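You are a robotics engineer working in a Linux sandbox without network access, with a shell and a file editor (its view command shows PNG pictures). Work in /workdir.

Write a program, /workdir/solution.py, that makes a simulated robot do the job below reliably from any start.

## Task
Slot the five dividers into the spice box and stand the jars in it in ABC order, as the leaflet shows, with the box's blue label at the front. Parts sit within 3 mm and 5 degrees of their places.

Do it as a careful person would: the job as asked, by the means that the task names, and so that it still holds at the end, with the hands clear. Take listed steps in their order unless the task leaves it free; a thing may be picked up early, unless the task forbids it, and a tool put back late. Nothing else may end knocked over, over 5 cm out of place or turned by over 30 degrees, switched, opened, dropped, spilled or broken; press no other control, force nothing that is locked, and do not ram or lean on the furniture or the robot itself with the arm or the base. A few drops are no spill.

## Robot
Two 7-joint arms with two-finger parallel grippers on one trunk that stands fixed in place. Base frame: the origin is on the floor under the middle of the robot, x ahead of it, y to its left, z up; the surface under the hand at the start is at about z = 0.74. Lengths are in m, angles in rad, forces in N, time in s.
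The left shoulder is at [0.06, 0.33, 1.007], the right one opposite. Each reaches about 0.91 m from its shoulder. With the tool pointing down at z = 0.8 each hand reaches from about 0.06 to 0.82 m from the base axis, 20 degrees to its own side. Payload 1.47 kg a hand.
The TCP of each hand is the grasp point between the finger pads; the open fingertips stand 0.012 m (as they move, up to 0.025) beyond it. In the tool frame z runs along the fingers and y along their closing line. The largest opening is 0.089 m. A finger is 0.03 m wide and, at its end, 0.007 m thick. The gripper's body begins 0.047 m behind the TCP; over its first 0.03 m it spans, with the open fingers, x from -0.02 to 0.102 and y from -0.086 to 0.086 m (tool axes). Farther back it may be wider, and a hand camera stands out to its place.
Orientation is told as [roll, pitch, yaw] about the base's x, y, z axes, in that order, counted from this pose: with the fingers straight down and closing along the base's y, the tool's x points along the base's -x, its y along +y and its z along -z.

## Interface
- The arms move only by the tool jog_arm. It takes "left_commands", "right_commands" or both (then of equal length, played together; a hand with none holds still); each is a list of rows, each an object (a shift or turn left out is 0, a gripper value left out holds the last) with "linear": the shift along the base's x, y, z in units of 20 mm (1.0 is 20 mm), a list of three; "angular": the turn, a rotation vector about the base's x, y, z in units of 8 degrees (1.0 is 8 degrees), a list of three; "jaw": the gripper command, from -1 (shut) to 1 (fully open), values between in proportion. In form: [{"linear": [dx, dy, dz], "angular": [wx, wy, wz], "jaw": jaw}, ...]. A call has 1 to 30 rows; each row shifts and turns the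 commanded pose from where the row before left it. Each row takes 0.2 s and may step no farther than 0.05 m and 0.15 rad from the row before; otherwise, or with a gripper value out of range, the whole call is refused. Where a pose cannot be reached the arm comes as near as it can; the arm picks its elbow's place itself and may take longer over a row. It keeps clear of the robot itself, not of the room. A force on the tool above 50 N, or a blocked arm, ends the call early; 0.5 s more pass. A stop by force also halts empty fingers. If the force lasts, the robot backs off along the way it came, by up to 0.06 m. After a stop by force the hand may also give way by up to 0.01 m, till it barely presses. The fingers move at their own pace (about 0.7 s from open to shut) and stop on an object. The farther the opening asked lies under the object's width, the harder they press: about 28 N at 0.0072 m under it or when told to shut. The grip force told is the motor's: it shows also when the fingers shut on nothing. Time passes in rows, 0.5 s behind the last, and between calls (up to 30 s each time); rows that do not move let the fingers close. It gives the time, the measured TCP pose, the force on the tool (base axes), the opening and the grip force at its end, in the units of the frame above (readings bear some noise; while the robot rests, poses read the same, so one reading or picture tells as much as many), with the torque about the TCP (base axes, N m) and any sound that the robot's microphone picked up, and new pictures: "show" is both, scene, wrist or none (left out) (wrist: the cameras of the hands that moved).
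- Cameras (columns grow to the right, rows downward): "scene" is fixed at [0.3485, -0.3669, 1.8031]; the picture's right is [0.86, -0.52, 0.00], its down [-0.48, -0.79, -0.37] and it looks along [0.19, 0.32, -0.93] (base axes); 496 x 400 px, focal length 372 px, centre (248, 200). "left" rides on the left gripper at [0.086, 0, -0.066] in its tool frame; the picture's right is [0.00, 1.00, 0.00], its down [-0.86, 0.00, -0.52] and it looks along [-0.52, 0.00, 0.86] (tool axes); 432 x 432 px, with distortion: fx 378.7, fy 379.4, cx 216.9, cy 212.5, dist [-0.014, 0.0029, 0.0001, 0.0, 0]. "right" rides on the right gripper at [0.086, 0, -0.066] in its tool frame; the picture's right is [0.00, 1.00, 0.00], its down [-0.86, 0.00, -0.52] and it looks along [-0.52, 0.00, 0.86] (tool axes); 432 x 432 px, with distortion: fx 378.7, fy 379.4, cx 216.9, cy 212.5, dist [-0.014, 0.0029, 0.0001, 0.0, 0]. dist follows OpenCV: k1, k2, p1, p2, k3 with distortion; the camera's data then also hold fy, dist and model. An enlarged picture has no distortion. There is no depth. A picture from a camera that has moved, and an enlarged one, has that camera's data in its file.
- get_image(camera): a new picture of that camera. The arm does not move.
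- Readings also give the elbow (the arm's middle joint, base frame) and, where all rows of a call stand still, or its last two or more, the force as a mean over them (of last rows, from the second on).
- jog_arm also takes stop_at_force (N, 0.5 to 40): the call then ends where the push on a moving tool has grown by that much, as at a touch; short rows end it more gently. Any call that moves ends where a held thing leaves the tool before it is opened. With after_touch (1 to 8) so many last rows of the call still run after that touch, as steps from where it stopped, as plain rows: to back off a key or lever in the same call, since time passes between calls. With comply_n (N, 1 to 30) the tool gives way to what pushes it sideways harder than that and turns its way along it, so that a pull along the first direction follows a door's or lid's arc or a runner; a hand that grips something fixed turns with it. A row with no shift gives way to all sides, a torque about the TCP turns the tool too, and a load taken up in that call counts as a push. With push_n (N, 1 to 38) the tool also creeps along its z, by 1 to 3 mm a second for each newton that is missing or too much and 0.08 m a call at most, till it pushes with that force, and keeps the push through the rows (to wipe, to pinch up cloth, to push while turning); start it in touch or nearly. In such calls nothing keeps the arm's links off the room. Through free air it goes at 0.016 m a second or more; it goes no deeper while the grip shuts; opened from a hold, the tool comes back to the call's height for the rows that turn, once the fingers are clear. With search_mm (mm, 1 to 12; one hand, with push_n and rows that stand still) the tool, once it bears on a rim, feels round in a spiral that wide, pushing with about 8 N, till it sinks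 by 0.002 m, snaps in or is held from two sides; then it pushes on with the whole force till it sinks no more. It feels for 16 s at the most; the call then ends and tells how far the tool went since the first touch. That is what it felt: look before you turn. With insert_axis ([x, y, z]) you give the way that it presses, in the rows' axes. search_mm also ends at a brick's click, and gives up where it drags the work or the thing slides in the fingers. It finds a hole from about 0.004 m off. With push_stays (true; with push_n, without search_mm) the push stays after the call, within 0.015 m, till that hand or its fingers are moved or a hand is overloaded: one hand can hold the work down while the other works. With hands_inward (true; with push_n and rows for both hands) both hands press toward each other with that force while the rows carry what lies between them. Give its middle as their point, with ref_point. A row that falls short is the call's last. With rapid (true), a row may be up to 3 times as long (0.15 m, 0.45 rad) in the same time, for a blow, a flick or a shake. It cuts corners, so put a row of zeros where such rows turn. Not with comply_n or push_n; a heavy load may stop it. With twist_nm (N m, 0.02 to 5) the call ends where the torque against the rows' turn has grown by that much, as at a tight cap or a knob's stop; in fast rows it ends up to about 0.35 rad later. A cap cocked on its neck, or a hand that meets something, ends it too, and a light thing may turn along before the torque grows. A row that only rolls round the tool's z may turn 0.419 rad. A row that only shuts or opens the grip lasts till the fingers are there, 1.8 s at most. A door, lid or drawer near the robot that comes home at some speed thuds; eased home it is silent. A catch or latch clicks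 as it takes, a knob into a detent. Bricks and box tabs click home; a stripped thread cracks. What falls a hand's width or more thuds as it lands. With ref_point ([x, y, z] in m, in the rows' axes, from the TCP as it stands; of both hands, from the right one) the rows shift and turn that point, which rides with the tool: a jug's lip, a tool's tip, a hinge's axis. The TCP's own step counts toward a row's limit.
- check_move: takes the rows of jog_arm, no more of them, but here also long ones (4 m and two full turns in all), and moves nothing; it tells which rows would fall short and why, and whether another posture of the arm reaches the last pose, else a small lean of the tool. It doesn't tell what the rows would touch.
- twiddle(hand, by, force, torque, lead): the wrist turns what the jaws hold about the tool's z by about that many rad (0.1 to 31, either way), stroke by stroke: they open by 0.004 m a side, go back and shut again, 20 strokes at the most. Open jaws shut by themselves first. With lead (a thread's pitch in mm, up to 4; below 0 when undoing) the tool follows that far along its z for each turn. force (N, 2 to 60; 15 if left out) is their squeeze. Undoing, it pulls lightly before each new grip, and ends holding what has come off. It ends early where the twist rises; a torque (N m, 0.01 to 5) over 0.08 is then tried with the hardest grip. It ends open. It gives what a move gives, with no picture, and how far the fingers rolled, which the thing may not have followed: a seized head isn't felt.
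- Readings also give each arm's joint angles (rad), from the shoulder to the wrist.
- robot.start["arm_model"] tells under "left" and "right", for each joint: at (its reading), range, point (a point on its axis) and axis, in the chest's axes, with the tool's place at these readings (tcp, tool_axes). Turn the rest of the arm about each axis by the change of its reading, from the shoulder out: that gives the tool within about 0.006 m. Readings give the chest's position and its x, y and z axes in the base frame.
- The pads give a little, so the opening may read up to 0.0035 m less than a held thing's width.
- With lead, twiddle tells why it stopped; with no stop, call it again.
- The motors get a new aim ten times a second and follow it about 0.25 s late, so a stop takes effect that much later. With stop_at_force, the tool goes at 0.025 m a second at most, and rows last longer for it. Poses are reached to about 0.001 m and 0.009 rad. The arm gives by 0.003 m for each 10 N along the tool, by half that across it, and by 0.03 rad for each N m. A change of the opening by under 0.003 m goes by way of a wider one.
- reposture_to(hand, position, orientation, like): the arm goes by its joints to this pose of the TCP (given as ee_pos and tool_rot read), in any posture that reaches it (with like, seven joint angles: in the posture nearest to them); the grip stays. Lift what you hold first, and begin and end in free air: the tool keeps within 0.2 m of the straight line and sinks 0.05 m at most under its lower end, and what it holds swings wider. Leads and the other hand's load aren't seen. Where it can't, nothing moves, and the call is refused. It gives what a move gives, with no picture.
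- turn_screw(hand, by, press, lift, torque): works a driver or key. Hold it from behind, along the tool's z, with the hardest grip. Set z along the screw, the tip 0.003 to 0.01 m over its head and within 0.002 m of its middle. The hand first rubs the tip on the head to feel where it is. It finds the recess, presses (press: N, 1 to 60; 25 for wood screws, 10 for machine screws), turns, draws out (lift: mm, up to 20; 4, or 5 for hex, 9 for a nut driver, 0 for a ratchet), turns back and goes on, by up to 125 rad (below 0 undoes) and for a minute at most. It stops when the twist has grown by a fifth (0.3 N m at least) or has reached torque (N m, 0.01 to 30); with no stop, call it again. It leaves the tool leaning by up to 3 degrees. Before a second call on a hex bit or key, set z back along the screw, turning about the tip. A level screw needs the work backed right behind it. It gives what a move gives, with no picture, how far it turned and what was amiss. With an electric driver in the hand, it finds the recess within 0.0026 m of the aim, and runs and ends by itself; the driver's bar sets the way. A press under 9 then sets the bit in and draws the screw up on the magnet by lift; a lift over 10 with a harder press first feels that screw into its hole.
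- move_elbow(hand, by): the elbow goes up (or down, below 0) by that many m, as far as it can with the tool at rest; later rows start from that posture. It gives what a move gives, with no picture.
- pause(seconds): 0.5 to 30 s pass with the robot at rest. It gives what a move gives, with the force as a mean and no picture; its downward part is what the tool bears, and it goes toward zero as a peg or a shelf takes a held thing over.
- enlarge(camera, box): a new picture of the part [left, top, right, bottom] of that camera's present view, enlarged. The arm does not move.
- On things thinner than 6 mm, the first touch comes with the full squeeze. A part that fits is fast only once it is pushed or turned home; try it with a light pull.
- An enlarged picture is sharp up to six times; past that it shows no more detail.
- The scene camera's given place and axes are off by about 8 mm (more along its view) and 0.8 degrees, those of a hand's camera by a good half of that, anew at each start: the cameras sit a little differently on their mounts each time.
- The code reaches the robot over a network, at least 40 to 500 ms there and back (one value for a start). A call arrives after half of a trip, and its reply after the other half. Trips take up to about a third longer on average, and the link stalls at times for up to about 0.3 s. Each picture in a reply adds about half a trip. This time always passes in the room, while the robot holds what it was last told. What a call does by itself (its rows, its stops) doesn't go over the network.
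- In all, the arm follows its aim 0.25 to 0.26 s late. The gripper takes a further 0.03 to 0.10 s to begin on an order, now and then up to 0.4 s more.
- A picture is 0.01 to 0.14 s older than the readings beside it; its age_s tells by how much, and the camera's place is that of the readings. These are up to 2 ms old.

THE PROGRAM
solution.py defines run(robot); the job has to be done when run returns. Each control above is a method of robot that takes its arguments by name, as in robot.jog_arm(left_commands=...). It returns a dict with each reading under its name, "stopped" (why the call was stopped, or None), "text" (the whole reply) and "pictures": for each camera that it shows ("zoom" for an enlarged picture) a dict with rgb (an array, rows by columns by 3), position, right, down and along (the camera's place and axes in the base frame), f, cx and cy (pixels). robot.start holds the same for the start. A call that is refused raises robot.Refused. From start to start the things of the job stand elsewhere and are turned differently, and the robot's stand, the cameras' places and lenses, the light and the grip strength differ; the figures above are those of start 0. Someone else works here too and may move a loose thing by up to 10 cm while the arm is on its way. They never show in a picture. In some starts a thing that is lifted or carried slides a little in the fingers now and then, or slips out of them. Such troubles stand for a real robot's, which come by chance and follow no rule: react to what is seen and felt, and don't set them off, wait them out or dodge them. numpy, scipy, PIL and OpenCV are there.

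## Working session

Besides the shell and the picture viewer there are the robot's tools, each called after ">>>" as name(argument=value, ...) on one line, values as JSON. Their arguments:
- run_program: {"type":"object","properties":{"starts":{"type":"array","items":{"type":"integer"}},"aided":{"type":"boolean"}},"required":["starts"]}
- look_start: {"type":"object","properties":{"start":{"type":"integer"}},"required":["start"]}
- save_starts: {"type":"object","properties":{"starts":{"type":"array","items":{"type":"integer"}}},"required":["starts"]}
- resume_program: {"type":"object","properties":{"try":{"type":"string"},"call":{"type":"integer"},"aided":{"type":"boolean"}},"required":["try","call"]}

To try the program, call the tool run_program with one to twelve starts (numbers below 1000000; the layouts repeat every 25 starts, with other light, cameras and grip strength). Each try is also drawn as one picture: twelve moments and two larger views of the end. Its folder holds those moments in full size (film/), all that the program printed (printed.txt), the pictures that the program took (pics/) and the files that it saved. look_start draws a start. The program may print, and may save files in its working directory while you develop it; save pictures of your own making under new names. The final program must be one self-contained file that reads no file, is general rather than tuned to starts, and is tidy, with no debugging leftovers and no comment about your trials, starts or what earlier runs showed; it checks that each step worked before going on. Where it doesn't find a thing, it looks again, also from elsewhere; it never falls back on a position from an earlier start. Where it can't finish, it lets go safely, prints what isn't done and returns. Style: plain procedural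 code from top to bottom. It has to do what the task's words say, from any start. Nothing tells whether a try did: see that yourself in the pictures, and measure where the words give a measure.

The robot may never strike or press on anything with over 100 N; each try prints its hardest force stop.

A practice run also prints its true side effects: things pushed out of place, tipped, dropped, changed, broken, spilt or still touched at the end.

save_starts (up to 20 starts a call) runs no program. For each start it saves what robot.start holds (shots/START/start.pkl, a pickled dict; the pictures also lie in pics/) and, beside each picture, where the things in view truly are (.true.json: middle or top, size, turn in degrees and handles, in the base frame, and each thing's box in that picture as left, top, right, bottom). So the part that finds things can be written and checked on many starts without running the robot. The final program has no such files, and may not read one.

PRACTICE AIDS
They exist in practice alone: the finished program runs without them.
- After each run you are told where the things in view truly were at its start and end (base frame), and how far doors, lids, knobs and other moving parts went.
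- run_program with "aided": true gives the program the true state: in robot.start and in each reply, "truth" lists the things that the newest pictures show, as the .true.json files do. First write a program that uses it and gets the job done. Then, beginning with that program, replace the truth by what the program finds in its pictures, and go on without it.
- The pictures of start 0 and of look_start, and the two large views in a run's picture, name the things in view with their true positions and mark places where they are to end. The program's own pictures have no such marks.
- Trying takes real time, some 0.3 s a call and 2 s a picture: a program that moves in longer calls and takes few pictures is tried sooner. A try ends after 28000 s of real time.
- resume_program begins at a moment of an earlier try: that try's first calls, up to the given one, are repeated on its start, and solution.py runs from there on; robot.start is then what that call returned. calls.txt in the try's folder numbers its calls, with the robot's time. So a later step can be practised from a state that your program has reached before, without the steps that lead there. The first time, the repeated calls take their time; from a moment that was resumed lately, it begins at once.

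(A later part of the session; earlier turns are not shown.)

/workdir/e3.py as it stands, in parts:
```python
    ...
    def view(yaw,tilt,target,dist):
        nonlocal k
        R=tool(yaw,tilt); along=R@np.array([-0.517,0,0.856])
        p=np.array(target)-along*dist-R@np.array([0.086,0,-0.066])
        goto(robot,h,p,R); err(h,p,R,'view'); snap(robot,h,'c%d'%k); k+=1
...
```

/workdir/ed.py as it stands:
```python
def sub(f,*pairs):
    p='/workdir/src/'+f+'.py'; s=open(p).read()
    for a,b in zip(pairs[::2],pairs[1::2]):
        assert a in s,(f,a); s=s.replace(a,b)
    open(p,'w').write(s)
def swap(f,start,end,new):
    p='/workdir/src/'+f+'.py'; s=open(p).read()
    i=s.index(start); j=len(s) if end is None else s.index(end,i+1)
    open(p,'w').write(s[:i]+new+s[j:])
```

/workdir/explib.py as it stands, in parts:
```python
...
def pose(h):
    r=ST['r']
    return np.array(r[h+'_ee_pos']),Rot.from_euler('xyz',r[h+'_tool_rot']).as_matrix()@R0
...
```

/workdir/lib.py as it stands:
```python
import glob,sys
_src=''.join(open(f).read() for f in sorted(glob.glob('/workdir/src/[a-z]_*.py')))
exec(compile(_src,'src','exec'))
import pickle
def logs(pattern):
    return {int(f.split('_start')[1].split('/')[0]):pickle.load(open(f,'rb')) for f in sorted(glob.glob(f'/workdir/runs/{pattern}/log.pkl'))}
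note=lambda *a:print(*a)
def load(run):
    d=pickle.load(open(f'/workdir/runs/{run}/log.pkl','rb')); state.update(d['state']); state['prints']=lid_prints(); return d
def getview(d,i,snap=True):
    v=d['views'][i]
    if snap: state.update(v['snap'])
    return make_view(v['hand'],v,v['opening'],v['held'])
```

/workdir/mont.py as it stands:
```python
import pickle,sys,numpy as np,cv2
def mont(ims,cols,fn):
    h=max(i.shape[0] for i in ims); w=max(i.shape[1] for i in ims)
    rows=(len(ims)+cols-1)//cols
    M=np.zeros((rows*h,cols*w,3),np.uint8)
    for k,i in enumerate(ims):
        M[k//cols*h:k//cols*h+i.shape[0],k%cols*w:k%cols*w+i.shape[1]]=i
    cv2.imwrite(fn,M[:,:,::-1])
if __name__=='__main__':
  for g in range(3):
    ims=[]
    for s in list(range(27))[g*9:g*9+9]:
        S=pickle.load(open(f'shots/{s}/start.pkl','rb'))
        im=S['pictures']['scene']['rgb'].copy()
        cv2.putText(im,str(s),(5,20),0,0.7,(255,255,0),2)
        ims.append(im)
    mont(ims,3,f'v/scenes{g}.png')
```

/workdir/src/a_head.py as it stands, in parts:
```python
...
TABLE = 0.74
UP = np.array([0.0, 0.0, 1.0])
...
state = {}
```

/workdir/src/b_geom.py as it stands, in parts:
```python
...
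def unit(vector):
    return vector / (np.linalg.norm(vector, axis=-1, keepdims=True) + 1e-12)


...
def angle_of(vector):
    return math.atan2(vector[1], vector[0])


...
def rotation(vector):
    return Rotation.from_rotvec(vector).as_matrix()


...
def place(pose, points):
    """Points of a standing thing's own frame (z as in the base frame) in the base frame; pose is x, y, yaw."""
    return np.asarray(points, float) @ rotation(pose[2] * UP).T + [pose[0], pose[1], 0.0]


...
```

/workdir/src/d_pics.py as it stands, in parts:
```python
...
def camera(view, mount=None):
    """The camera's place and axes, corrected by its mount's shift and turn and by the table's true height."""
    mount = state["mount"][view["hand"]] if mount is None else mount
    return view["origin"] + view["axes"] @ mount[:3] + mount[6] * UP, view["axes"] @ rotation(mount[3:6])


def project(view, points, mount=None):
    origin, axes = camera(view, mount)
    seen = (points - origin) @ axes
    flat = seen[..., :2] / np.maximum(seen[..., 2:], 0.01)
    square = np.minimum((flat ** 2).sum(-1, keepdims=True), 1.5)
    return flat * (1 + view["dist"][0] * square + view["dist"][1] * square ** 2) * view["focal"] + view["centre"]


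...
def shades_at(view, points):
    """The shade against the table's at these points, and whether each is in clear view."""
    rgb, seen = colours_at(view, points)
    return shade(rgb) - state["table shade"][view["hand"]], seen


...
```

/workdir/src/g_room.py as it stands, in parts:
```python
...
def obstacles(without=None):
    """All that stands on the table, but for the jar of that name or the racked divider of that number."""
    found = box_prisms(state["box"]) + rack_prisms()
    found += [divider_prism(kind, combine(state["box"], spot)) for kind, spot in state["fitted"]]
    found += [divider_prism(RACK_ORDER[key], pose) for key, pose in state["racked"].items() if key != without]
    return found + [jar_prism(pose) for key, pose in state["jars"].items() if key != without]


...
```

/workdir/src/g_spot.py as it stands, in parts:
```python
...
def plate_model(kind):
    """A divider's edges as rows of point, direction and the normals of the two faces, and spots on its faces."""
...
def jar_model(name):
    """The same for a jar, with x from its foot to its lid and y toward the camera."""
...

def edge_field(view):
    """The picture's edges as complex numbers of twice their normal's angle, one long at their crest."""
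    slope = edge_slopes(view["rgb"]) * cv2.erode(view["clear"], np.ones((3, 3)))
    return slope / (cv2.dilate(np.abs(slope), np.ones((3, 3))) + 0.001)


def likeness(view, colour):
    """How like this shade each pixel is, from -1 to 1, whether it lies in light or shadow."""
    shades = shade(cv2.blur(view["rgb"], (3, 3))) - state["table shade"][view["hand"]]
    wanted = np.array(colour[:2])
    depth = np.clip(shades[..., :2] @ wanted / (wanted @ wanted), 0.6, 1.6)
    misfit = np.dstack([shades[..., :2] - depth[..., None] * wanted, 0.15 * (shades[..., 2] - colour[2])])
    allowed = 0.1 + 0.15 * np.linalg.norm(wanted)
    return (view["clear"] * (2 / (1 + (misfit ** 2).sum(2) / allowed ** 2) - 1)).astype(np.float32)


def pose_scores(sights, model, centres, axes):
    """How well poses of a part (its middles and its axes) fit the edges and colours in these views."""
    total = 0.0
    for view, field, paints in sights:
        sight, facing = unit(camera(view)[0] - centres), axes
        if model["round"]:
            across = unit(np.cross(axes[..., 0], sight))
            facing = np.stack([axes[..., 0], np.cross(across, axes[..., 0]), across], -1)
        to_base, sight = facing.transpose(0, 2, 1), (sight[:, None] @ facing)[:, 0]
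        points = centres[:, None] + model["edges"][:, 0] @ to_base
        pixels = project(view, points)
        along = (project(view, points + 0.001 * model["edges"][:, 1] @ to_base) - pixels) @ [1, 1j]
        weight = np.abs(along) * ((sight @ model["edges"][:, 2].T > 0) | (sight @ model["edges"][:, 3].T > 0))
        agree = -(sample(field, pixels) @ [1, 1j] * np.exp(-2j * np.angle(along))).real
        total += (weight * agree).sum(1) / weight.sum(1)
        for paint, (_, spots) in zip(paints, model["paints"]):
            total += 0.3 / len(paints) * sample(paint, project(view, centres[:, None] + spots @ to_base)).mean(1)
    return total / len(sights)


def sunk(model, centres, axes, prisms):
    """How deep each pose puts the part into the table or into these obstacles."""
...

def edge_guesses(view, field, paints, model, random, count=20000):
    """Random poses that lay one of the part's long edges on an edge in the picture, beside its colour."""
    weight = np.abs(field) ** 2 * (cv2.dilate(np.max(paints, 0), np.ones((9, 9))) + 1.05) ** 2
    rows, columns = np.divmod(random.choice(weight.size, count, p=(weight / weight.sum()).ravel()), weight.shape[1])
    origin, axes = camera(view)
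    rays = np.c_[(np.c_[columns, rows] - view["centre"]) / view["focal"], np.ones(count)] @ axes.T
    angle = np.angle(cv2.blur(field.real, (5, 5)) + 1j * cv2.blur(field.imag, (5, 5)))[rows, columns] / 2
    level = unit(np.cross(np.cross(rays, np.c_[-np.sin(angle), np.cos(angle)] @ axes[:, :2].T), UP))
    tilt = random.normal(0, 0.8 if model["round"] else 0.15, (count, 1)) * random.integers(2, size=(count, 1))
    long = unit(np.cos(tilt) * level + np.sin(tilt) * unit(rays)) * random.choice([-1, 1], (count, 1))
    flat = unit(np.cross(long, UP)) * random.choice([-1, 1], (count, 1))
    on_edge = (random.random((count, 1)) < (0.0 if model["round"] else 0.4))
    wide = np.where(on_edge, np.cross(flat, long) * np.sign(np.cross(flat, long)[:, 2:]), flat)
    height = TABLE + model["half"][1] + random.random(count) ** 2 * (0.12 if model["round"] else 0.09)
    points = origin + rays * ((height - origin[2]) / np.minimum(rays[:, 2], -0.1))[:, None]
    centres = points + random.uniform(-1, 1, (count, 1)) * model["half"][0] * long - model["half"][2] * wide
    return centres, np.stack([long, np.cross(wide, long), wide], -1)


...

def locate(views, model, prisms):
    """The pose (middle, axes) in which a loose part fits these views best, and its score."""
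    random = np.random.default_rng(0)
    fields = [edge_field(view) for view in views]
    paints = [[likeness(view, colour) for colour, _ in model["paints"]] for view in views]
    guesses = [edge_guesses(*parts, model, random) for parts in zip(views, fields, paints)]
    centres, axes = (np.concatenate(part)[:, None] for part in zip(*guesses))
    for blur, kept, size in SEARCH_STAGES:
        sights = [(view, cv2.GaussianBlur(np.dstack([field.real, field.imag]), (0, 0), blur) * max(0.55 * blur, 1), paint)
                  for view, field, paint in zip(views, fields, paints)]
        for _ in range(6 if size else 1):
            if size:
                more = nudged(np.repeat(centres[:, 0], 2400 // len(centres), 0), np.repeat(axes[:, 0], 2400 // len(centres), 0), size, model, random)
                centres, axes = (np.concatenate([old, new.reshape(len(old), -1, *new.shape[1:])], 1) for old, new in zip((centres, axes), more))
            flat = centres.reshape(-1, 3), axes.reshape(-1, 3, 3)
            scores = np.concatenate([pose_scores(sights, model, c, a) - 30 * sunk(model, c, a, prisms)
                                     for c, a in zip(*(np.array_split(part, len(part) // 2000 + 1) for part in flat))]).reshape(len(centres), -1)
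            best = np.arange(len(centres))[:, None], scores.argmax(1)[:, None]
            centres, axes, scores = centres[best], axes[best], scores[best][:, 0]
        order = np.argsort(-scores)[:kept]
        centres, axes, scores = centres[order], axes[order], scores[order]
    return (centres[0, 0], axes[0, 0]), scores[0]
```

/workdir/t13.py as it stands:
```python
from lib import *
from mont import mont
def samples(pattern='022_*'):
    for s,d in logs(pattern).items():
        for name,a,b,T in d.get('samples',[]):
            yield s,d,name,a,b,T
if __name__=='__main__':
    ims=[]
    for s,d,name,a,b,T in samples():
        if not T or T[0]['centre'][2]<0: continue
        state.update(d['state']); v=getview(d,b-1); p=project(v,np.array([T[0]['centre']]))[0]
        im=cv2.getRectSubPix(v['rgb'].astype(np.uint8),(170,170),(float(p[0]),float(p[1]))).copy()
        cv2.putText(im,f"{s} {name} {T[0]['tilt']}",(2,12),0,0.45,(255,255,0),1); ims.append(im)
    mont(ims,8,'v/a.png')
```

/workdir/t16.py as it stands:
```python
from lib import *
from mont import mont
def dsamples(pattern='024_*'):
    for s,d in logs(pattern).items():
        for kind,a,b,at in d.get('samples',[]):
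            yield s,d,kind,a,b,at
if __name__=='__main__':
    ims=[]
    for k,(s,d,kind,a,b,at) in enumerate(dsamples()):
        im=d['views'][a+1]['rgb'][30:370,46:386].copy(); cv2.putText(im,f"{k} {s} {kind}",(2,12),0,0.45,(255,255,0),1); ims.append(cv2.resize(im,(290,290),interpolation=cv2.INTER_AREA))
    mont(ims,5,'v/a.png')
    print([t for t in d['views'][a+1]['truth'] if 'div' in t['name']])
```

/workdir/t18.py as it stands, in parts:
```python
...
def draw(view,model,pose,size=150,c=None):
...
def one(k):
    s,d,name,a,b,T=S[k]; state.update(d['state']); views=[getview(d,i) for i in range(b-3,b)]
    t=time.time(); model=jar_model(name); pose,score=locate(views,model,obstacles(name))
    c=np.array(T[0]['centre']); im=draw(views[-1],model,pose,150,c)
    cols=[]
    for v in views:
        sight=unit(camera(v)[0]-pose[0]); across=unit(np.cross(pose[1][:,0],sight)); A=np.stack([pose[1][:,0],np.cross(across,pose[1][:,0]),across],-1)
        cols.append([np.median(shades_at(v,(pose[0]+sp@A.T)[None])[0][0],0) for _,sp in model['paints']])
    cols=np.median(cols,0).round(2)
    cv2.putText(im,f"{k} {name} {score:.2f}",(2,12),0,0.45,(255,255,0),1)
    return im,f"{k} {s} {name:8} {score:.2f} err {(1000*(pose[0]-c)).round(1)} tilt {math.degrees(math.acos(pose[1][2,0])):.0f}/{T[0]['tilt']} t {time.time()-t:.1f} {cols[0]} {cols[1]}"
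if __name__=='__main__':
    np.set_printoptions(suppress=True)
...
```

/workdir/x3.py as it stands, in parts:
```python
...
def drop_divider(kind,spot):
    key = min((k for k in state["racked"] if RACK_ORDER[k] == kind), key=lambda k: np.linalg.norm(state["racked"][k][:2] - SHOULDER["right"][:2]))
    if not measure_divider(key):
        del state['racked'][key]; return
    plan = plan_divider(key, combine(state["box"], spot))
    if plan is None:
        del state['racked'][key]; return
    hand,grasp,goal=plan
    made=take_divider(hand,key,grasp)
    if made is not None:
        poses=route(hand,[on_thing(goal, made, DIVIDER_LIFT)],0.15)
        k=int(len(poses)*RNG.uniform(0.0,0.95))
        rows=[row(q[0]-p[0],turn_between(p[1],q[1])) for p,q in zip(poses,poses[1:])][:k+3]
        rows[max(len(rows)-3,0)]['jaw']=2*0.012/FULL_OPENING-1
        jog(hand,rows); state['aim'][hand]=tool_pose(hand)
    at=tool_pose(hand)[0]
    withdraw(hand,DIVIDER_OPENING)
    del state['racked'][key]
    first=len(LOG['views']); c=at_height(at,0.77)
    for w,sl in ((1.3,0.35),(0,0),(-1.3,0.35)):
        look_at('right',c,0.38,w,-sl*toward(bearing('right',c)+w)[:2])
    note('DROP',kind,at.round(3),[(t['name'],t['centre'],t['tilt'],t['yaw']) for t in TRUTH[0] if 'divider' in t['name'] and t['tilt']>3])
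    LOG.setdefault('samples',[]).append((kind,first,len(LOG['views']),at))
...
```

```bash
cd /workdir && sed -i "s/\.py',/',/" /tmp/p.py && PYTHONPATH=/workdir python /tmp/p.py && sed -i 's/Pool(4)/Pool(2)/' t18.py && OMP_NUM_THREADS=1 python t18.py
```

```text
0 200 basil    0.76 err [0.1 1.7 3.1] tilt 85/90 t 5.7 [-0.55 -0.52 -0.54] [-0.09 -0.58 -0.69]
1 200 chilli   0.64 err [-0.1  0.9  2.7] tilt 2/180 t 5.8 [ 0.48 -0.07 -0.58] [ 0.29 -0.03 -0.64]
2 200 dill     0.81 err [-0.5 -0.5  0.2] tilt 91/90 t 6.6 [-0.85  0.1  -0.41] [-0.09 -0.56 -0.65]
3 200 fennel   0.78 err [ 0.  -0.1  0.3] tilt 89/90 t 6.3 [ 0.13 -0.03  0.3 ] [ 0.14 -0.47 -0.3 ]
4 201 basil    0.74 err [ 0.4 -0.4 -0.4] tilt 90/90 t 5.9 [-0.56 -0.51 -0.68] [-0.07 -0.73 -0.94]
5 201 chilli   0.71 err [ 1.1 -0.6 -0.5] tilt 90/90 t 6.3 [ 1.28 -0.   -0.51] [ 1.24 -0.31 -0.76]
6 201 dill     0.81 err [ 0.5 -0.9 -0.4] tilt 90/90 t 6.5 [-0.79  0.12 -0.55] [-0.09 -0.51 -0.59]
7 201 ginger   0.79 err [ 0.6 -1.   0.1] tilt 89/90 t 6.4 [0.53 0.25 0.37] [ 0.29 -0.42  0.01]
8 201 mace     0.81 err [ 0.9 -0.4 -0.5] tilt 90/90 t 6.4 [ 0.73 -0.88 -0.13] [ 0.6  -0.75 -0.41]
9 201 pepper   0.56 err [ 0.2 -0.6 -0.5] tilt 90/90 t 6.6 [ 0.1   0.08 -1.12] [ 0.19 -0.01 -1.19]
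10 201 salt     0.72 err [0.8 0.  0.1] tilt 91/90 t 6.8 [-0.41  0.64 -0.32] [0.11 0.08 0.28]
11 209 chilli   0.62 err [ 1.   0.6 -0.5] tilt 90/90 t 6.6 [ 1.3  -0.02 -0.66] [ 1.16 -0.21 -0.8 ]
12 209 dill     0.82 err [ 0.6 -0.4 -0.5] tilt 90/90 t 6.7 [-0.85  0.11 -0.54] [-0.09 -0.53 -0.73]
13 209 fennel   0.71 err [ 0.9  0.4 -0.2] tilt 90/90 t 6.6 [ 0.14 -0.03  0.42] [ 0.13 -0.45 -0.45]
14 209 mace     0.60 err [ 0.3  0.1 -0.4] tilt 126/126 t 6.7 [ 0.76 -0.9  -0.54] [ 0.61 -0.74 -0.59]
15 209 nutmeg   0.53 err [ 0.8  0.1 -1.3] tilt 120/121 t 6.6 [ 0.45 -0.32 -0.59] [ 0.52 -0.39 -0.9 ]
16 209 salt     0.67 err [ 0.2 -0.3  0.7] tilt 58/60 t 6.4 [-0.4   0.69 -0.59] [0.11 0.07 0.02]
17 210 basil    0.79 err [0.2 0.2 0.5] tilt 89/90 t 6.5 [-0.51 -0.47 -0.59] [-0.06 -0.64 -0.81]
18 210 fennel   0.67 err [0.2 1.  0.7] tilt 90/90 t 6.5 [ 0.15 -0.03  0.17] [ 0.13 -0.42 -0.53]
19 210 pepper   0.64 err [-0.2  1.1  1.9] tilt 88/90 t 7.0 [ 0.08  0.09 -1.07] [ 0.13  0.01 -1.08]
20 210 salt     0.78 err [-0.3  0.2  0.9] tilt 122/123 t 6.5 [-0.39  0.62 -0.26] [0.11 0.08 0.36]
21 211 chilli   0.68 err [-0.4 -0.8  0.2] tilt 89/90 t 6.6 [ 1.21  0.01 -0.59] [ 1.14 -0.26 -0.88]
22 211 fennel   0.72 err [-0.7 -0.8 -0.4] tilt 90/90 t 6.7 [ 0.15 -0.03  0.3 ] [ 0.15 -0.45 -0.63]
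23 211 mace     0.63 err [-1.2 -1.2  2.2] tilt 1/0 t 6.8 [ 0.66 -0.51 -0.43] [ 0.46 -0.38 -0.49]
24 211 nutmeg   0.50 err [-1.7 -1.   0.5] tilt 17/19 t 6.8 [ 0.38 -0.26 -0.68] [ 0.44 -0.29 -0.84]
25 211 salt     0.78 err [-0.6 -0.4  0.3] tilt 52/53 t 6.4 [-0.39  0.66 -0.59] [ 0.13  0.06 -0.03]
26 218 basil    0.83 err [ 0.2 -0.8  0.6] tilt 51/52 t 6.6 [-0.54 -0.5  -0.5 ] [-0.03 -0.64 -0.94]
27 218 mace     0.75 err [ 0.2 -0.   0.1] tilt 91/90 t 6.5 [ 0.74 -0.87 -0.08] [ 0.61 -0.8  -0.48]
28 218 nutmeg   0.56 err [-0.  -0.2  0.5] tilt 54/54 t 6.7 [ 0.44 -0.28 -0.52] [ 0.51 -0.45 -0.95]
29 218 pepper   0.57 err [-0.5 -0.9 -0.8] tilt 53/55 t 7.0 [ 0.11  0.04 -1.23] [ 0.22 -0.09 -1.19]
30 218 salt     0.66 err [ 0.2 -0.1  1.8] tilt 66/67 t 7.1 [-0.34  0.65 -0.42] [0.12 0.08 0.22]
```

View /workdir/v/a.png

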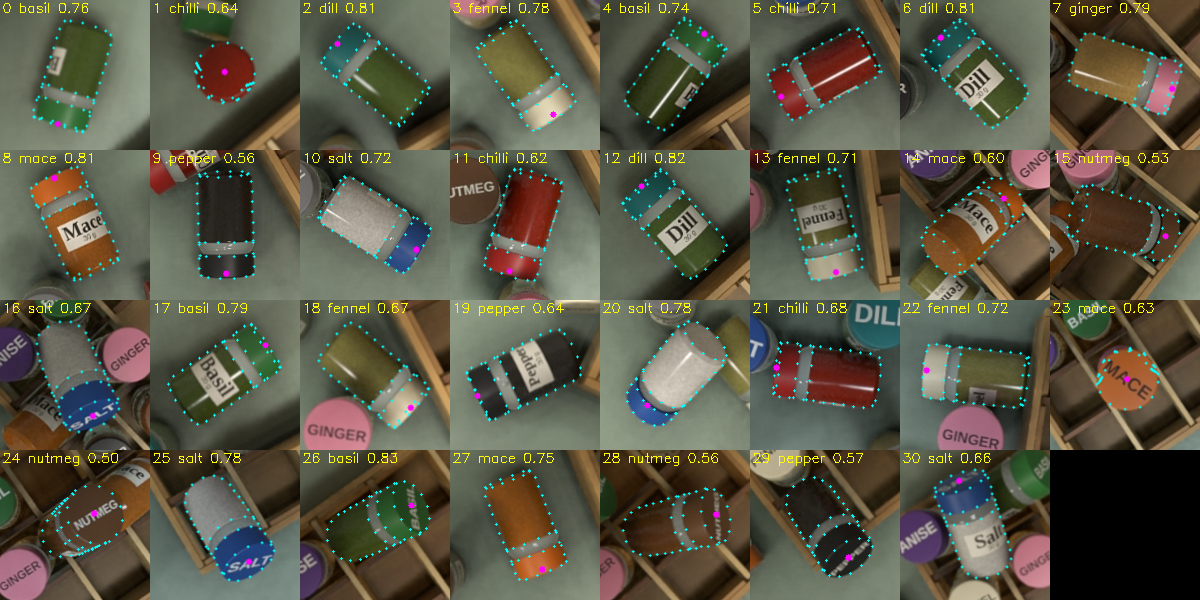

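```bash
cd /workdir && cat > /tmp/p.py <<'E'
from ed import *
swap('a_head','SPICES = {','WOODS','''SPICES = {"anise": (0.3, -0.4, -0.8), "basil": (-0.06, -0.62, -0.8), "chilli": (1.05, -0.22, -0.8), "dill": (-0.09, -0.53, -0.65),
          "fennel": (0.14, -0.45, -0.45), "ginger": (0.29, -0.42, -0.1), "mace": (0.6, -0.75, -0.45), "nutmeg": (0.48, -0.38, -0.9),
          "pepper": (0.17, -0.03, -1.15), "salt": (0.11, 0.07, 0.15), "thyme": (0.06, -0.45, -0.75), "turmeric": (0.45, -1.15, -0.2)}
''')
E
PYTHONPATH=/workdir python /tmp/p.py; cat > t19.py <<'E'
from t16 import *
import t18,time
from multiprocessing import Pool
S=list(dsamples())
def one(k):
    s,d,kind,a,b,at=S[k]; state.update(d['state']); views=[getview(d,i) for i in range(a,b)]
    T={tuple(t['centre']):t for i in range(a,b) for t in d['views'][i]['truth'] if t['name'].startswith(kind)}.values()
    t=time.time(); model=plate_model(kind); pose,score=locate(views,model,obstacles())
    T=min(T,key=lambda t:np.linalg.norm(pose[0]-t['centre']))
    c=np.array(T['centre']); im=t18.draw(views[1],model,pose,280)
    cols=np.median([np.median(shades_at(v,(pose[0]+model['paints'][0][1]@pose[1].T)[None])[0][0],0) for v in views],0).round(2)
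    cv2.putText(im,f"{k} {kind} {score:.2f}",(2,12),0,0.45,(255,255,0),1)
    return im,f"{k} {s} {kind:6} {score:.2f} err {(1000*(pose[0]-c)).round(1)} tilt {math.degrees(math.acos(pose[1][2,2])):.0f}/{T['tilt']} yaw {math.degrees(angle_of(pose[1][:,0]))%180:.1f}/{T['yaw']%180} t {time.time()-t:.1f} {cols}"
if __name__=='__main__':
    np.set_printoptions(suppress=True)
    R=Pool(2).map(one,range(len(S)))
    for im,l in R: print(l)
    mont([r[0] for r in R],5,'v/a.png')
E
OMP_NUM_THREADS=1 python t19.py
```

```text
0 225 long   0.81 err [-1.  -0.1 -0.4] tilt 179/0 yaw 78.5/79.0 t 7.2 [ 0.3  -0.13 -0.62]
1 225 long   0.76 err [-0.9 -1.2 -2.1] tilt 179/0 yaw 78.9/79.0 t 7.2 [ 0.37 -0.2  -0.51]
2 225 short  0.78 err [-1.3  0.6  1.5] tilt 179/0 yaw 75.7/76.0 t 6.5 [ 0.21 -0.18  0.12]
3 225 short  0.71 err [-101.1   69.4   -3.3] tilt 11/93 yaw 88.9/12.0 t 7.1 [ 0.3  -0.21  0.15]
4 225 short  0.83 err [-0.9  1.1  1.7] tilt 2/0 yaw 75.7/76.0 t 6.9 [ 0.25 -0.22 -0.07]
5 226 short  0.77 err [-0.4  0.4  0.9] tilt 9/9 yaw 56.5/57.0 t 6.8 [ 0.21 -0.2   0.08]
6 226 short  0.70 err [-98.9  50.  -21.3] tilt 10/90 yaw 89.8/8.0 t 6.9 [ 0.29 -0.19  0.1 ]
7 226 short  0.95 err [-1.2 -0.4  2.1] tilt 89/90 yaw 58.0/58.0 t 6.5 [ 0.23 -0.2   0.22]
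8 227 short  0.77 err [ 26.4 150.1  36.5] tilt 10/20 yaw 89.3/31.0 t 6.5 [ 0.3  -0.33 -0.02]
9 227 short  0.74 err [  4.7 157.2  52.8] tilt 12/90 yaw 88.9/11.0 t 7.1 [ 0.3  -0.33 -0.08]
10 227 short  1.02 err [0.3 0.7 1.4] tilt 90/90 yaw 36.7/37.0 t 6.8 [ 0.25 -0.27  0.26]
11 228 short  0.74 err [-139.9   65.3  -21.1] tilt 17/90 yaw 89.4/37.0 t 6.5 [ 0.29 -0.21  0.19]
12 228 short  0.74 err [-117.9   64.5  -26.2] tilt 11/91 yaw 89.3/11.0 t 6.3 [ 0.29 -0.24  0.18]
13 228 short  0.84 err [0.8 0.3 0.5] tilt 0/0 yaw 31.0/31.0 t 6.2 [ 0.23 -0.26 -0.09]
14 235 short  0.74 err [-0.3  0.4  0.5] tilt 0/0 yaw 60.6/61.0 t 6.9 [ 0.2  -0.21  0.16]
15 235 short  0.97 err [-1.2  1.   1.8] tilt 89/90 yaw 179.4/0.0 t 6.7 [ 0.24 -0.24  0.24]
16 235 short  0.96 err [-1.2  0.9  1.6] tilt 90/90 yaw 179.5/0.0 t 6.2 [ 0.24 -0.24  0.21]
17 240 short  0.61 err [ 16.  121.1  -8. ] tilt 16/90 yaw 2.6/17.0 t 6.4 [ 0.27 -0.21  0.19]
18 240 short  0.89 err [0.3 0.2 1.4] tilt 90/90 yaw 17.8/18.0 t 6.6 [ 0.23 -0.21  0.38]
19 240 short  0.86 err [0.5 0.2 0.9] tilt 90/90 yaw 51.1/51.0 t 6.1 [ 0.25 -0.25  0.25]
```

View /workdir/v/a.png

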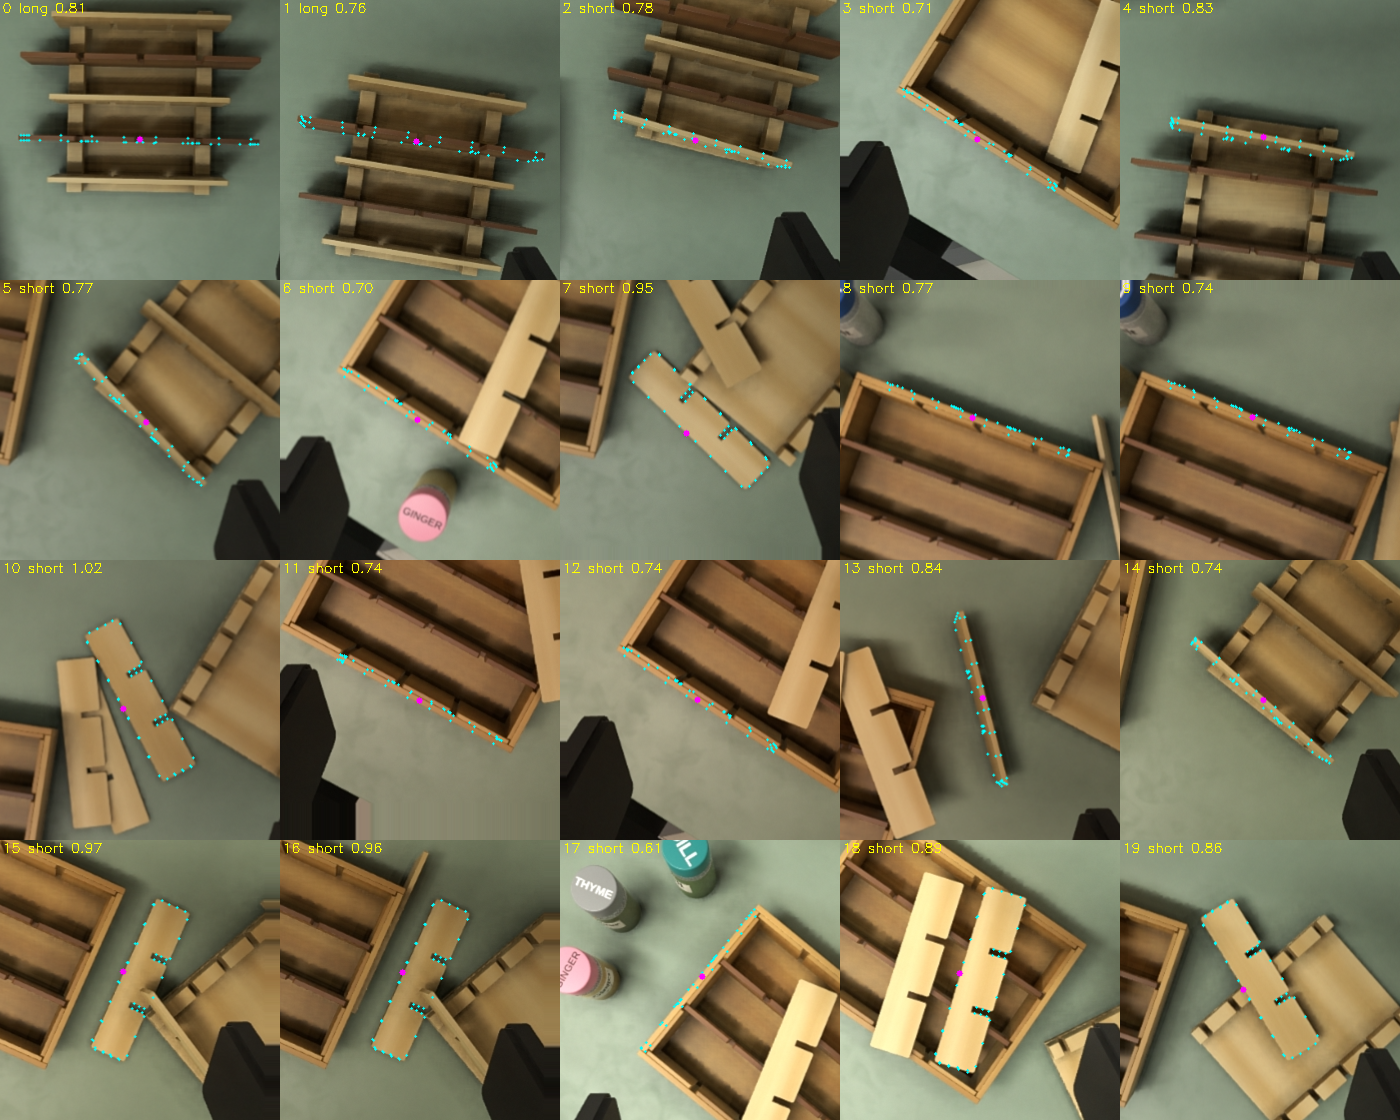

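```bash
cd /workdir && cat > /tmp/p.py <<'E'
from ed import *
swap('g_spot','def edge_field','def likeness','''def edge_field(view, prisms):
    """The picture's edges as complex numbers of twice their normal's angle; those of known things are damped."""
    weight = cv2.erode(view["clear"], np.ones((3, 3)))
    for x, y, yaw, half_x, half_y, radius, top in prisms:
        if min(half_x, half_y) < 0.006 and radius == 0:
            corners = place((x, y, yaw), [(a * half_x, b * half_y, top) for a, b in ((1, 1), (1, -1), (-1, -1), (-1, 1))])
            cv2.polylines(weight, [np.rint(project(view, corners)).astype(np.int32)], True, 0.0, 3)
    slope = edge_slopes(view["rgb"])
    return weight * slope / (cv2.dilate(np.abs(slope), np.ones((3, 3))) + 0.001)


''')
sub('g_spot','model, random, count=20000):','model, on_edge, random, count=15000):',
'''    on_edge = (random.random((count, 1)) < (0.0 if model["round"] else 0.4))
    wide = np.where(on_edge, np.cross(flat, long) * np.sign(np.cross(flat, long)[:, 2:]), flat)
''','''    wide = unit(UP - long * long[:, 2:]) if on_edge else flat
''','def locate(views, model, prisms):','def locate(views, model, prisms, on_edge=False):','edge_field(view) for','edge_field(view, prisms) for','model, random) for parts','model, on_edge, random) for parts')
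E
PYTHONPATH=/workdir python /tmp/p.py; python - <<'E'
s=open('/workdir/t19.py').read()
s=s.replace("pose,score=locate(views,model,obstacles())","both=[locate(views,model,obstacles(),e) for e in (0,1)]; pose,score=max(both,key=lambda b:b[1])").replace("{kind:6} {score:.2f}","{kind:6} {both[0][1]:.2f} {both[1][1]:.2f}")
open('/workdir/t19.py','w').write(s)
E
OMP_NUM_THREADS=1 python t19.py
```

```text
0 225 long   0.81 0.81 err [-1.1 -0.1 -0.5] tilt 180/0 yaw 78.5/79.0 t 11.9 [ 0.3  -0.13 -0.63]
1 225 long   0.75 0.76 err [-0.9 -1.2 -2.7] tilt 179/0 yaw 78.9/79.0 t 12.1 [ 0.37 -0.21 -0.51]
2 225 short  0.77 0.78 err [-1.3  0.6  1.4] tilt 179/0 yaw 75.7/76.0 t 11.4 [ 0.21 -0.18  0.12]
3 225 short  0.84 0.49 err [-1.   0.5  0.7] tilt 93/93 yaw 11.4/12.0 t 11.8 [ 0.23 -0.18  0.33]
4 225 short  0.42 0.83 err [-0.9  1.1  1.3] tilt 1/0 yaw 75.7/76.0 t 11.7 [ 0.25 -0.22 -0.08]
5 226 short  0.48 0.77 err [-0.3  0.5  0.9] tilt 9/9 yaw 56.5/57.0 t 12.2 [ 0.21 -0.2   0.08]
6 226 short  0.71 0.71 err [-0.2 -0.2  1.5] tilt 90/90 yaw 7.9/8.0 t 12.5 [ 0.23 -0.19  0.36]
7 226 short  0.95 0.57 err [-1.2 -0.4  2.2] tilt 89/90 yaw 58.0/58.0 t 12.5 [ 0.23 -0.2   0.22]
8 227 short  0.56 0.62 err [-71.6 148.9  18.2] tilt 166/20 yaw 91.4/31.0 t 11.8 [ 0.31 -0.23 -0.32]
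9 227 short  0.85 0.65 err [0.3 0.4 2.7] tilt 86/90 yaw 10.8/11.0 t 13.0 [ 0.24 -0.24  0.16]
10 227 short  1.02 0.50 err [0.3 0.7 1.3] tilt 91/90 yaw 36.7/37.0 t 12.3 [ 0.25 -0.27  0.26]
11 228 short  0.81 0.58 err [0.7 0.8 1.5] tilt 91/90 yaw 37.2/37.0 t 13.2 [ 0.23 -0.22  0.39]
12 228 short  0.83 0.49 err [ 0.7 -0.2  0.9] tilt 91/91 yaw 10.8/11.0 t 12.6 [ 0.23 -0.21  0.35]
13 228 short  0.84 0.84 err [0.9 0.3 0.6] tilt 0/0 yaw 31.0/31.0 t 12.3 [ 0.23 -0.25 -0.09]
14 235 short  0.73 0.74 err [-0.3  0.4  0.5] tilt 0/0 yaw 60.6/61.0 t 12.9 [ 0.2  -0.21  0.15]
15 235 short  0.97 0.57 err [-1.2  1.   1.8] tilt 90/90 yaw 179.4/0.0 t 12.2 [ 0.24 -0.24  0.24]
16 235 short  0.96 0.56 err [-1.1  1.   1.7] tilt 90/90 yaw 179.5/0.0 t 13.0 [ 0.24 -0.24  0.21]
17 240 short  0.85 0.85 err [0.  0.4 2. ] tilt 90/90 yaw 17.1/17.0 t 12.7 [ 0.2  -0.18  0.41]
18 240 short  0.84 0.84 err [0.1 0.2 1.8] tilt 90/90 yaw 17.1/17.0 t 11.2 [ 0.19 -0.16  0.43]
19 240 short  0.86 0.51 err [0.4 0.2 0.9] tilt 90/90 yaw 51.0/51.0 t 11.5 [ 0.25 -0.25  0.25]
```

```bash
cd /workdir && cat > /tmp/p.py <<'E'
from ed import *
swap('g_spot','def edge_guesses',None,'''def edge_guesses(view, field, paints, model, on_edge, random, count=15000):
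    """Random poses that lay one of the part's long edges on an edge in the picture, beside its colour."""
    weight = np.abs(field) ** 2 * (cv2.dilate(np.max(paints, 0), np.ones((9, 9))) + 1.05) ** 2
    rows, columns = np.divmod(random.choice(weight.size, count, p=(weight / weight.sum()).ravel()), weight.shape[1])
    origin, axes = camera(view)
    rays = np.c_[(np.c_[columns, rows] - view["centre"]) / view["focal"], np.ones(count)] @ axes.T
    angle = np.angle(smoothed(field, 1.5)[rows, columns] @ [1, 1j]) / 2
    level = unit(np.cross(np.cross(rays, np.c_[-np.sin(angle), np.cos(angle)] @ axes[:, :2].T), UP))
    tilt, roll = random.normal(size=(2, count, 1)) * random.integers(2, size=(2, count, 1))
    tilt *= 0.8 if model["round"] else 0.15
    long = unit(np.cos(tilt) * level + np.sin(tilt) * unit(rays)) * random.choice([-1, 1], (count, 1))
    wide = unit(np.cross(long, UP)) * random.choice([-1, 1], (count, 1))
    if on_edge:
        wide = unit(UP - long * long[:, 2:] + 0.4 * roll * wide)
    height = TABLE + model["half"][2 if on_edge else 1] + 0.11 * random.random(count) ** 2
    points = origin + rays * ((height - origin[2]) / np.minimum(rays[:, 2], -0.1))[:, None]
    centres = points + random.uniform(-1, 1, (count, 1)) * model["half"][0] * long - model["half"][2] * wide
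    return centres, np.stack([long, np.cross(wide, long), wide], -1)


def nudged(centres, axes, size, model, random):
    """Poses shifted and turned at random, each in a few of its six ways, and now and then turned over."""
    count = len(centres)
    steps = size * random.normal(size=(count, 6)) * (random.random((count, 6)) < 0.45) * [3, 2, 1, 3, 1, 1.5]
    turns = steps[:, 3:] / model["half"][[2, 0, 0]]
    turns += math.pi * np.eye(3)[random.integers(2, size=count)] * (random.random((count, 1)) < 0.06)
    return centres + (axes @ steps[:, :3, None])[..., 0], axes @ rotation(turns)


def locate(views, model, prisms, on_edge=False):
    """The pose (middle, axes) in which a loose part fits these views best, and its score.

    Many guesses are bettered side by side, on ever sharper edges, while the poorer ones are left behind.
    """
    random = np.random.default_rng(0)
    sights = [sight_of(view, model, prisms) for view in views]

    def rate(centres, axes, fields):
        parts = np.array_split(np.arange(len(centres)), len(centres) // 2500 + 1)
        return np.concatenate([pose_scores(fields, model, centres[part], axes[part])
                               - 30 * sunk(model, centres[part], axes[part], prisms) for part in parts])

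    centres, axes = map(np.concatenate, zip(*(edge_guesses(*sight, model, on_edge, random) for sight in sights)))
    scores = rate(centres, axes, [(view, smoothed(field, 4.0), paints) for view, field, paints in sights])
    for blur, kept, size in SEARCH_STAGES:
        fields = [(view, smoothed(field, blur), paints) for view, field, paints in sights]
        order = np.argsort(-scores)
        distinct = np.sort(np.unique(np.rint(centres[order] / (8 * size)), axis=0, return_index=True)[1])
        centres, axes = centres[order[distinct[:kept]]], axes[order[distinct[:kept]]]
        scores = rate(centres, axes, fields)
        for _ in range(6):
            parents = np.arange(2400) % len(centres)
            new_centres, new_axes = nudged(centres[parents], axes[parents], size, model, random)
            for parent, *child in zip(parents, rate(new_centres, new_axes, fields), new_centres, new_axes):
                if child[0] > scores[parent]:
                    scores[parent], centres[parent], axes[parent] = child
    return (centres[scores.argmax()], axes[scores.argmax()]), scores.max()


''')
sub('g_spot','def pose_scores','''def sight_of(view, model, prisms):
    return view, edge_field(view, prisms), [likeness(view, colour) for colour, _ in model["paints"]]


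def smoothed(field, blur):
    """An edge field as two planes, blurred, with its crests kept about one high."""
    return cv2.GaussianBlur(np.dstack([field.real, field.imag]), (0, 0), blur) * max(0.55 * blur, 1)


def pose_scores''')
swap('a_head','SEARCH_STAGES','\n\nSHOULDER','SEARCH_STAGES = [(4.0, 300, 0.003), (2.5, 100, 0.002), (1.5, 40, 0.001), (0.8, 12, 0.0005), (0.6, 4, 0.00025)]')
E
PYTHONPATH=/workdir python /tmp/p.py; OMP_NUM_THREADS=1 python t19.py | cut -c1-75;  OMP_NUM_THREADS=1 python t18.py | cut -c1-62
cat > t20.py <<'E'
from t18 import *
def one(k):
    s,d,name,a,b,T=S[k]; state.update(d['state']); views=[getview(d,i) for i in range(b-3,b)]
    known=list(state['jars']); name=known[(k*5)%len(known)]
    model=jar_model(name); pose,score=locate(views,model,obstacles())
    im=draw(views[-1],model,pose,150)
    cv2.putText(im,f"{k} {name} {score:.2f}",(2,12),0,0.45,(255,255,0),1)
    return im,f"{name} {score:.2f}"
if __name__=='__main__':
    R=Pool(2).map(one,range(len(S)))
    print([r[1] for r in R])
    mont([r[0] for r in R],8,'v/a.png')
E
OMP_NUM_THREADS=1 python t20.py
```

```text
0 225 long   0.80 0.80 err [-1.   0.  -0.8] tilt 180/0 yaw 78.5/79.0 t 12.9
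1 225 long   0.75 0.75 err [-0.8 -0.5 -2.6] tilt 177/0 yaw 79.0/79.0 t 13.1
2 225 short  0.66 0.78 err [-1.3  0.7  1.7] tilt 179/0 yaw 75.7/76.0 t 12.7
3 225 short  0.83 0.83 err [-1.   0.5  0.5] tilt 93/93 yaw 11.4/12.0 t 13.3
4 225 short  0.81 0.83 err [-1.1  0.   1. ] tilt 2/0 yaw 75.5/76.0 t 12.3 [
5 226 short  0.77 0.77 err [-0.4  0.3  1.1] tilt 9/9 yaw 56.5/57.0 t 13.5 [
6 226 short  0.71 0.71 err [-0.2 -0.2  1.5] tilt 89/90 yaw 7.8/8.0 t 13.2 [
7 226 short  0.95 0.95 err [-1.1 -0.3  2.4] tilt 89/90 yaw 58.0/58.0 t 13.3
8 227 short  0.61 0.77 err [0.9 1.  1.6] tilt 19/20 yaw 31.4/31.0 t 13.9 [ 
9 227 short  0.85 0.85 err [0.2 0.4 2.8] tilt 86/90 yaw 10.8/11.0 t 13.3 [ 
10 227 short  1.02 1.01 err [0.3 0.7 1.3] tilt 91/90 yaw 36.7/37.0 t 13.5 [
11 228 short  0.81 0.81 err [0.7 0.8 1.4] tilt 91/90 yaw 37.2/37.0 t 14.2 [
12 228 short  0.83 0.83 err [ 0.7 -0.2  0.7] tilt 90/91 yaw 10.8/11.0 t 13.
13 228 short  0.84 0.84 err [0.8 0.2 0.5] tilt 0/0 yaw 31.0/31.0 t 13.6 [ 0
14 235 short  0.58 0.73 err [-0.3  0.4  0.4] tilt 0/0 yaw 60.6/61.0 t 13.7 
15 235 short  0.97 0.97 err [-1.2  1.   1.6] tilt 90/90 yaw 179.4/0.0 t 13.
16 235 short  0.95 0.56 err [-1.1  1.   1.7] tilt 90/90 yaw 179.5/0.0 t 13.
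17 240 short  0.85 0.85 err [0.  0.4 2. ] tilt 90/90 yaw 17.1/17.0 t 13.4 [
18 240 short  0.84 0.84 err [0.1 0.2 1.7] tilt 90/90 yaw 17.1/17.0 t 13.2 [
19 240 short  0.86 0.86 err [0.4 0.2 1.3] tilt 89/90 yaw 51.1/51.0 t 13.3 [
0 200 basil    0.80 err [ 0.5  0.7 -0.2] tilt 90/90 t 6.6 [-0.
1 200 chilli   0.58 err [-0.9 -0.1  0.3] tilt 1/180 t 6.6 [ 0.
2 200 dill     0.83 err [-0.5 -0.4  0.2] tilt 91/90 t 7.0 [-0.
3 200 fennel   0.80 err [ 0.1 -0.1  0.3] tilt 89/90 t 6.5 [ 0.
4 201 basil    0.79 err [ 0.4 -0.5 -0.2] tilt 90/90 t 6.6 [-0.
5 201 chilli   0.76 err [ 1.1 -0.6 -0.5] tilt 90/90 t 6.6 [ 1.
6 201 dill     0.82 err [ 0.5 -0.8 -0.4] tilt 90/90 t 6.7 [-0.
7 201 ginger   0.68 err [ 0.8 -0.9  0.1] tilt 90/90 t 6.6 [0.5
8 201 mace     0.82 err [ 0.9 -0.4 -0.4] tilt 90/90 t 6.5 [ 0.
9 201 pepper   0.61 err [ 0.5 -0.6  0.1] tilt 91/90 t 6.6 [ 0.
10 201 salt     0.74 err [ 0.8 -0.   0.1] tilt 91/90 t 6.1 [-0
11 209 chilli   0.65 err [ 1.1  0.7 -0.5] tilt 90/90 t 6.8 [ 1
12 209 dill     0.82 err [ 0.8 -0.6 -0.1] tilt 89/90 t 6.5 [-0
13 209 fennel   0.72 err [ 0.9  0.4 -0.1] tilt 89/90 t 6.3 [ 0
14 209 mace     0.39 err [  64.9 -174.8  -21.4] tilt 150/126 t
15 209 nutmeg   0.48 err [ 0.9  0.2 -1. ] tilt 119/121 t 6.7 [
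16 209 salt     0.54 err [ 0.3 -0.2  1. ] tilt 58/60 t 6.4 [-0
17 210 basil    0.83 err [0.2 0.1 0.8] tilt 88/90 t 7.0 [-0.51
18 210 fennel   0.70 err [0.2 1.  0.9] tilt 89/90 t 6.9 [ 0.15
19 210 pepper   0.65 err [-0.2  1.   1.9] tilt 88/90 t 6.4 [ 0
20 210 salt     0.81 err [-0.3  0.2  1.1] tilt 122/123 t 6.7 [
21 211 chilli   0.72 err [-0.4 -0.8  0.2] tilt 89/90 t 7.0 [ 1
22 211 fennel   0.75 err [-0.7 -0.8 -0.5] tilt 90/90 t 6.7 [ 0
23 211 mace     0.43 err [-0.2  3.8  3.8] tilt 7/0 t 7.0 [ 0.6
24 211 nutmeg   0.39 err [ -1.2 -10.2   0. ] tilt 3/19 t 6.6 [
25 211 salt     0.62 err [-0.4 -0.4  0.4] tilt 53/53 t 6.7 [-0
26 218 basil    0.69 err [ 0.2 -1.   0.4] tilt 51/52 t 6.8 [-0
27 218 mace     0.77 err [ 0.2 -0.2  0.1] tilt 91/90 t 6.6 [ 0
28 218 nutmeg   0.47 err [-0.1 -0.2  0.6] tilt 54/54 t 6.7 [ 0
29 218 pepper   0.51 err [-0.3 -0.7 -0.6] tilt 54/55 t 6.6 [ 0
30 218 salt     0.55 err [ 0.2 -0.1  2.2] tilt 65/67 t 6.9 [-0
['ginger 0.30', 'pepper 0.44', 'nutmeg 0.40', 'anise 0.46', 'fennel 0.34', 'thyme 0.41', 'nutmeg 0.32', 'pepper 0.20', 'turmeric 0.51', 'salt 0.27', 'anise 0.48', 'dill 0.19', 'ginger 0.35', 'salt 0.28', 'basil 0.31', 'basil 0.22', 'anise 0.29', 'chilli 0.29', 'ginger 0.48', 'anise 0.46', 'anise 0.37', 'nutmeg 0.34', 'ginger 0.49', 'turmeric 0.29', 'thyme 0.38', 'turmeric 0.25', 'mace 0.43', 'thyme 0.32', 'pepper 0.25', 'dill 0.40', 'basil 0.55']
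```

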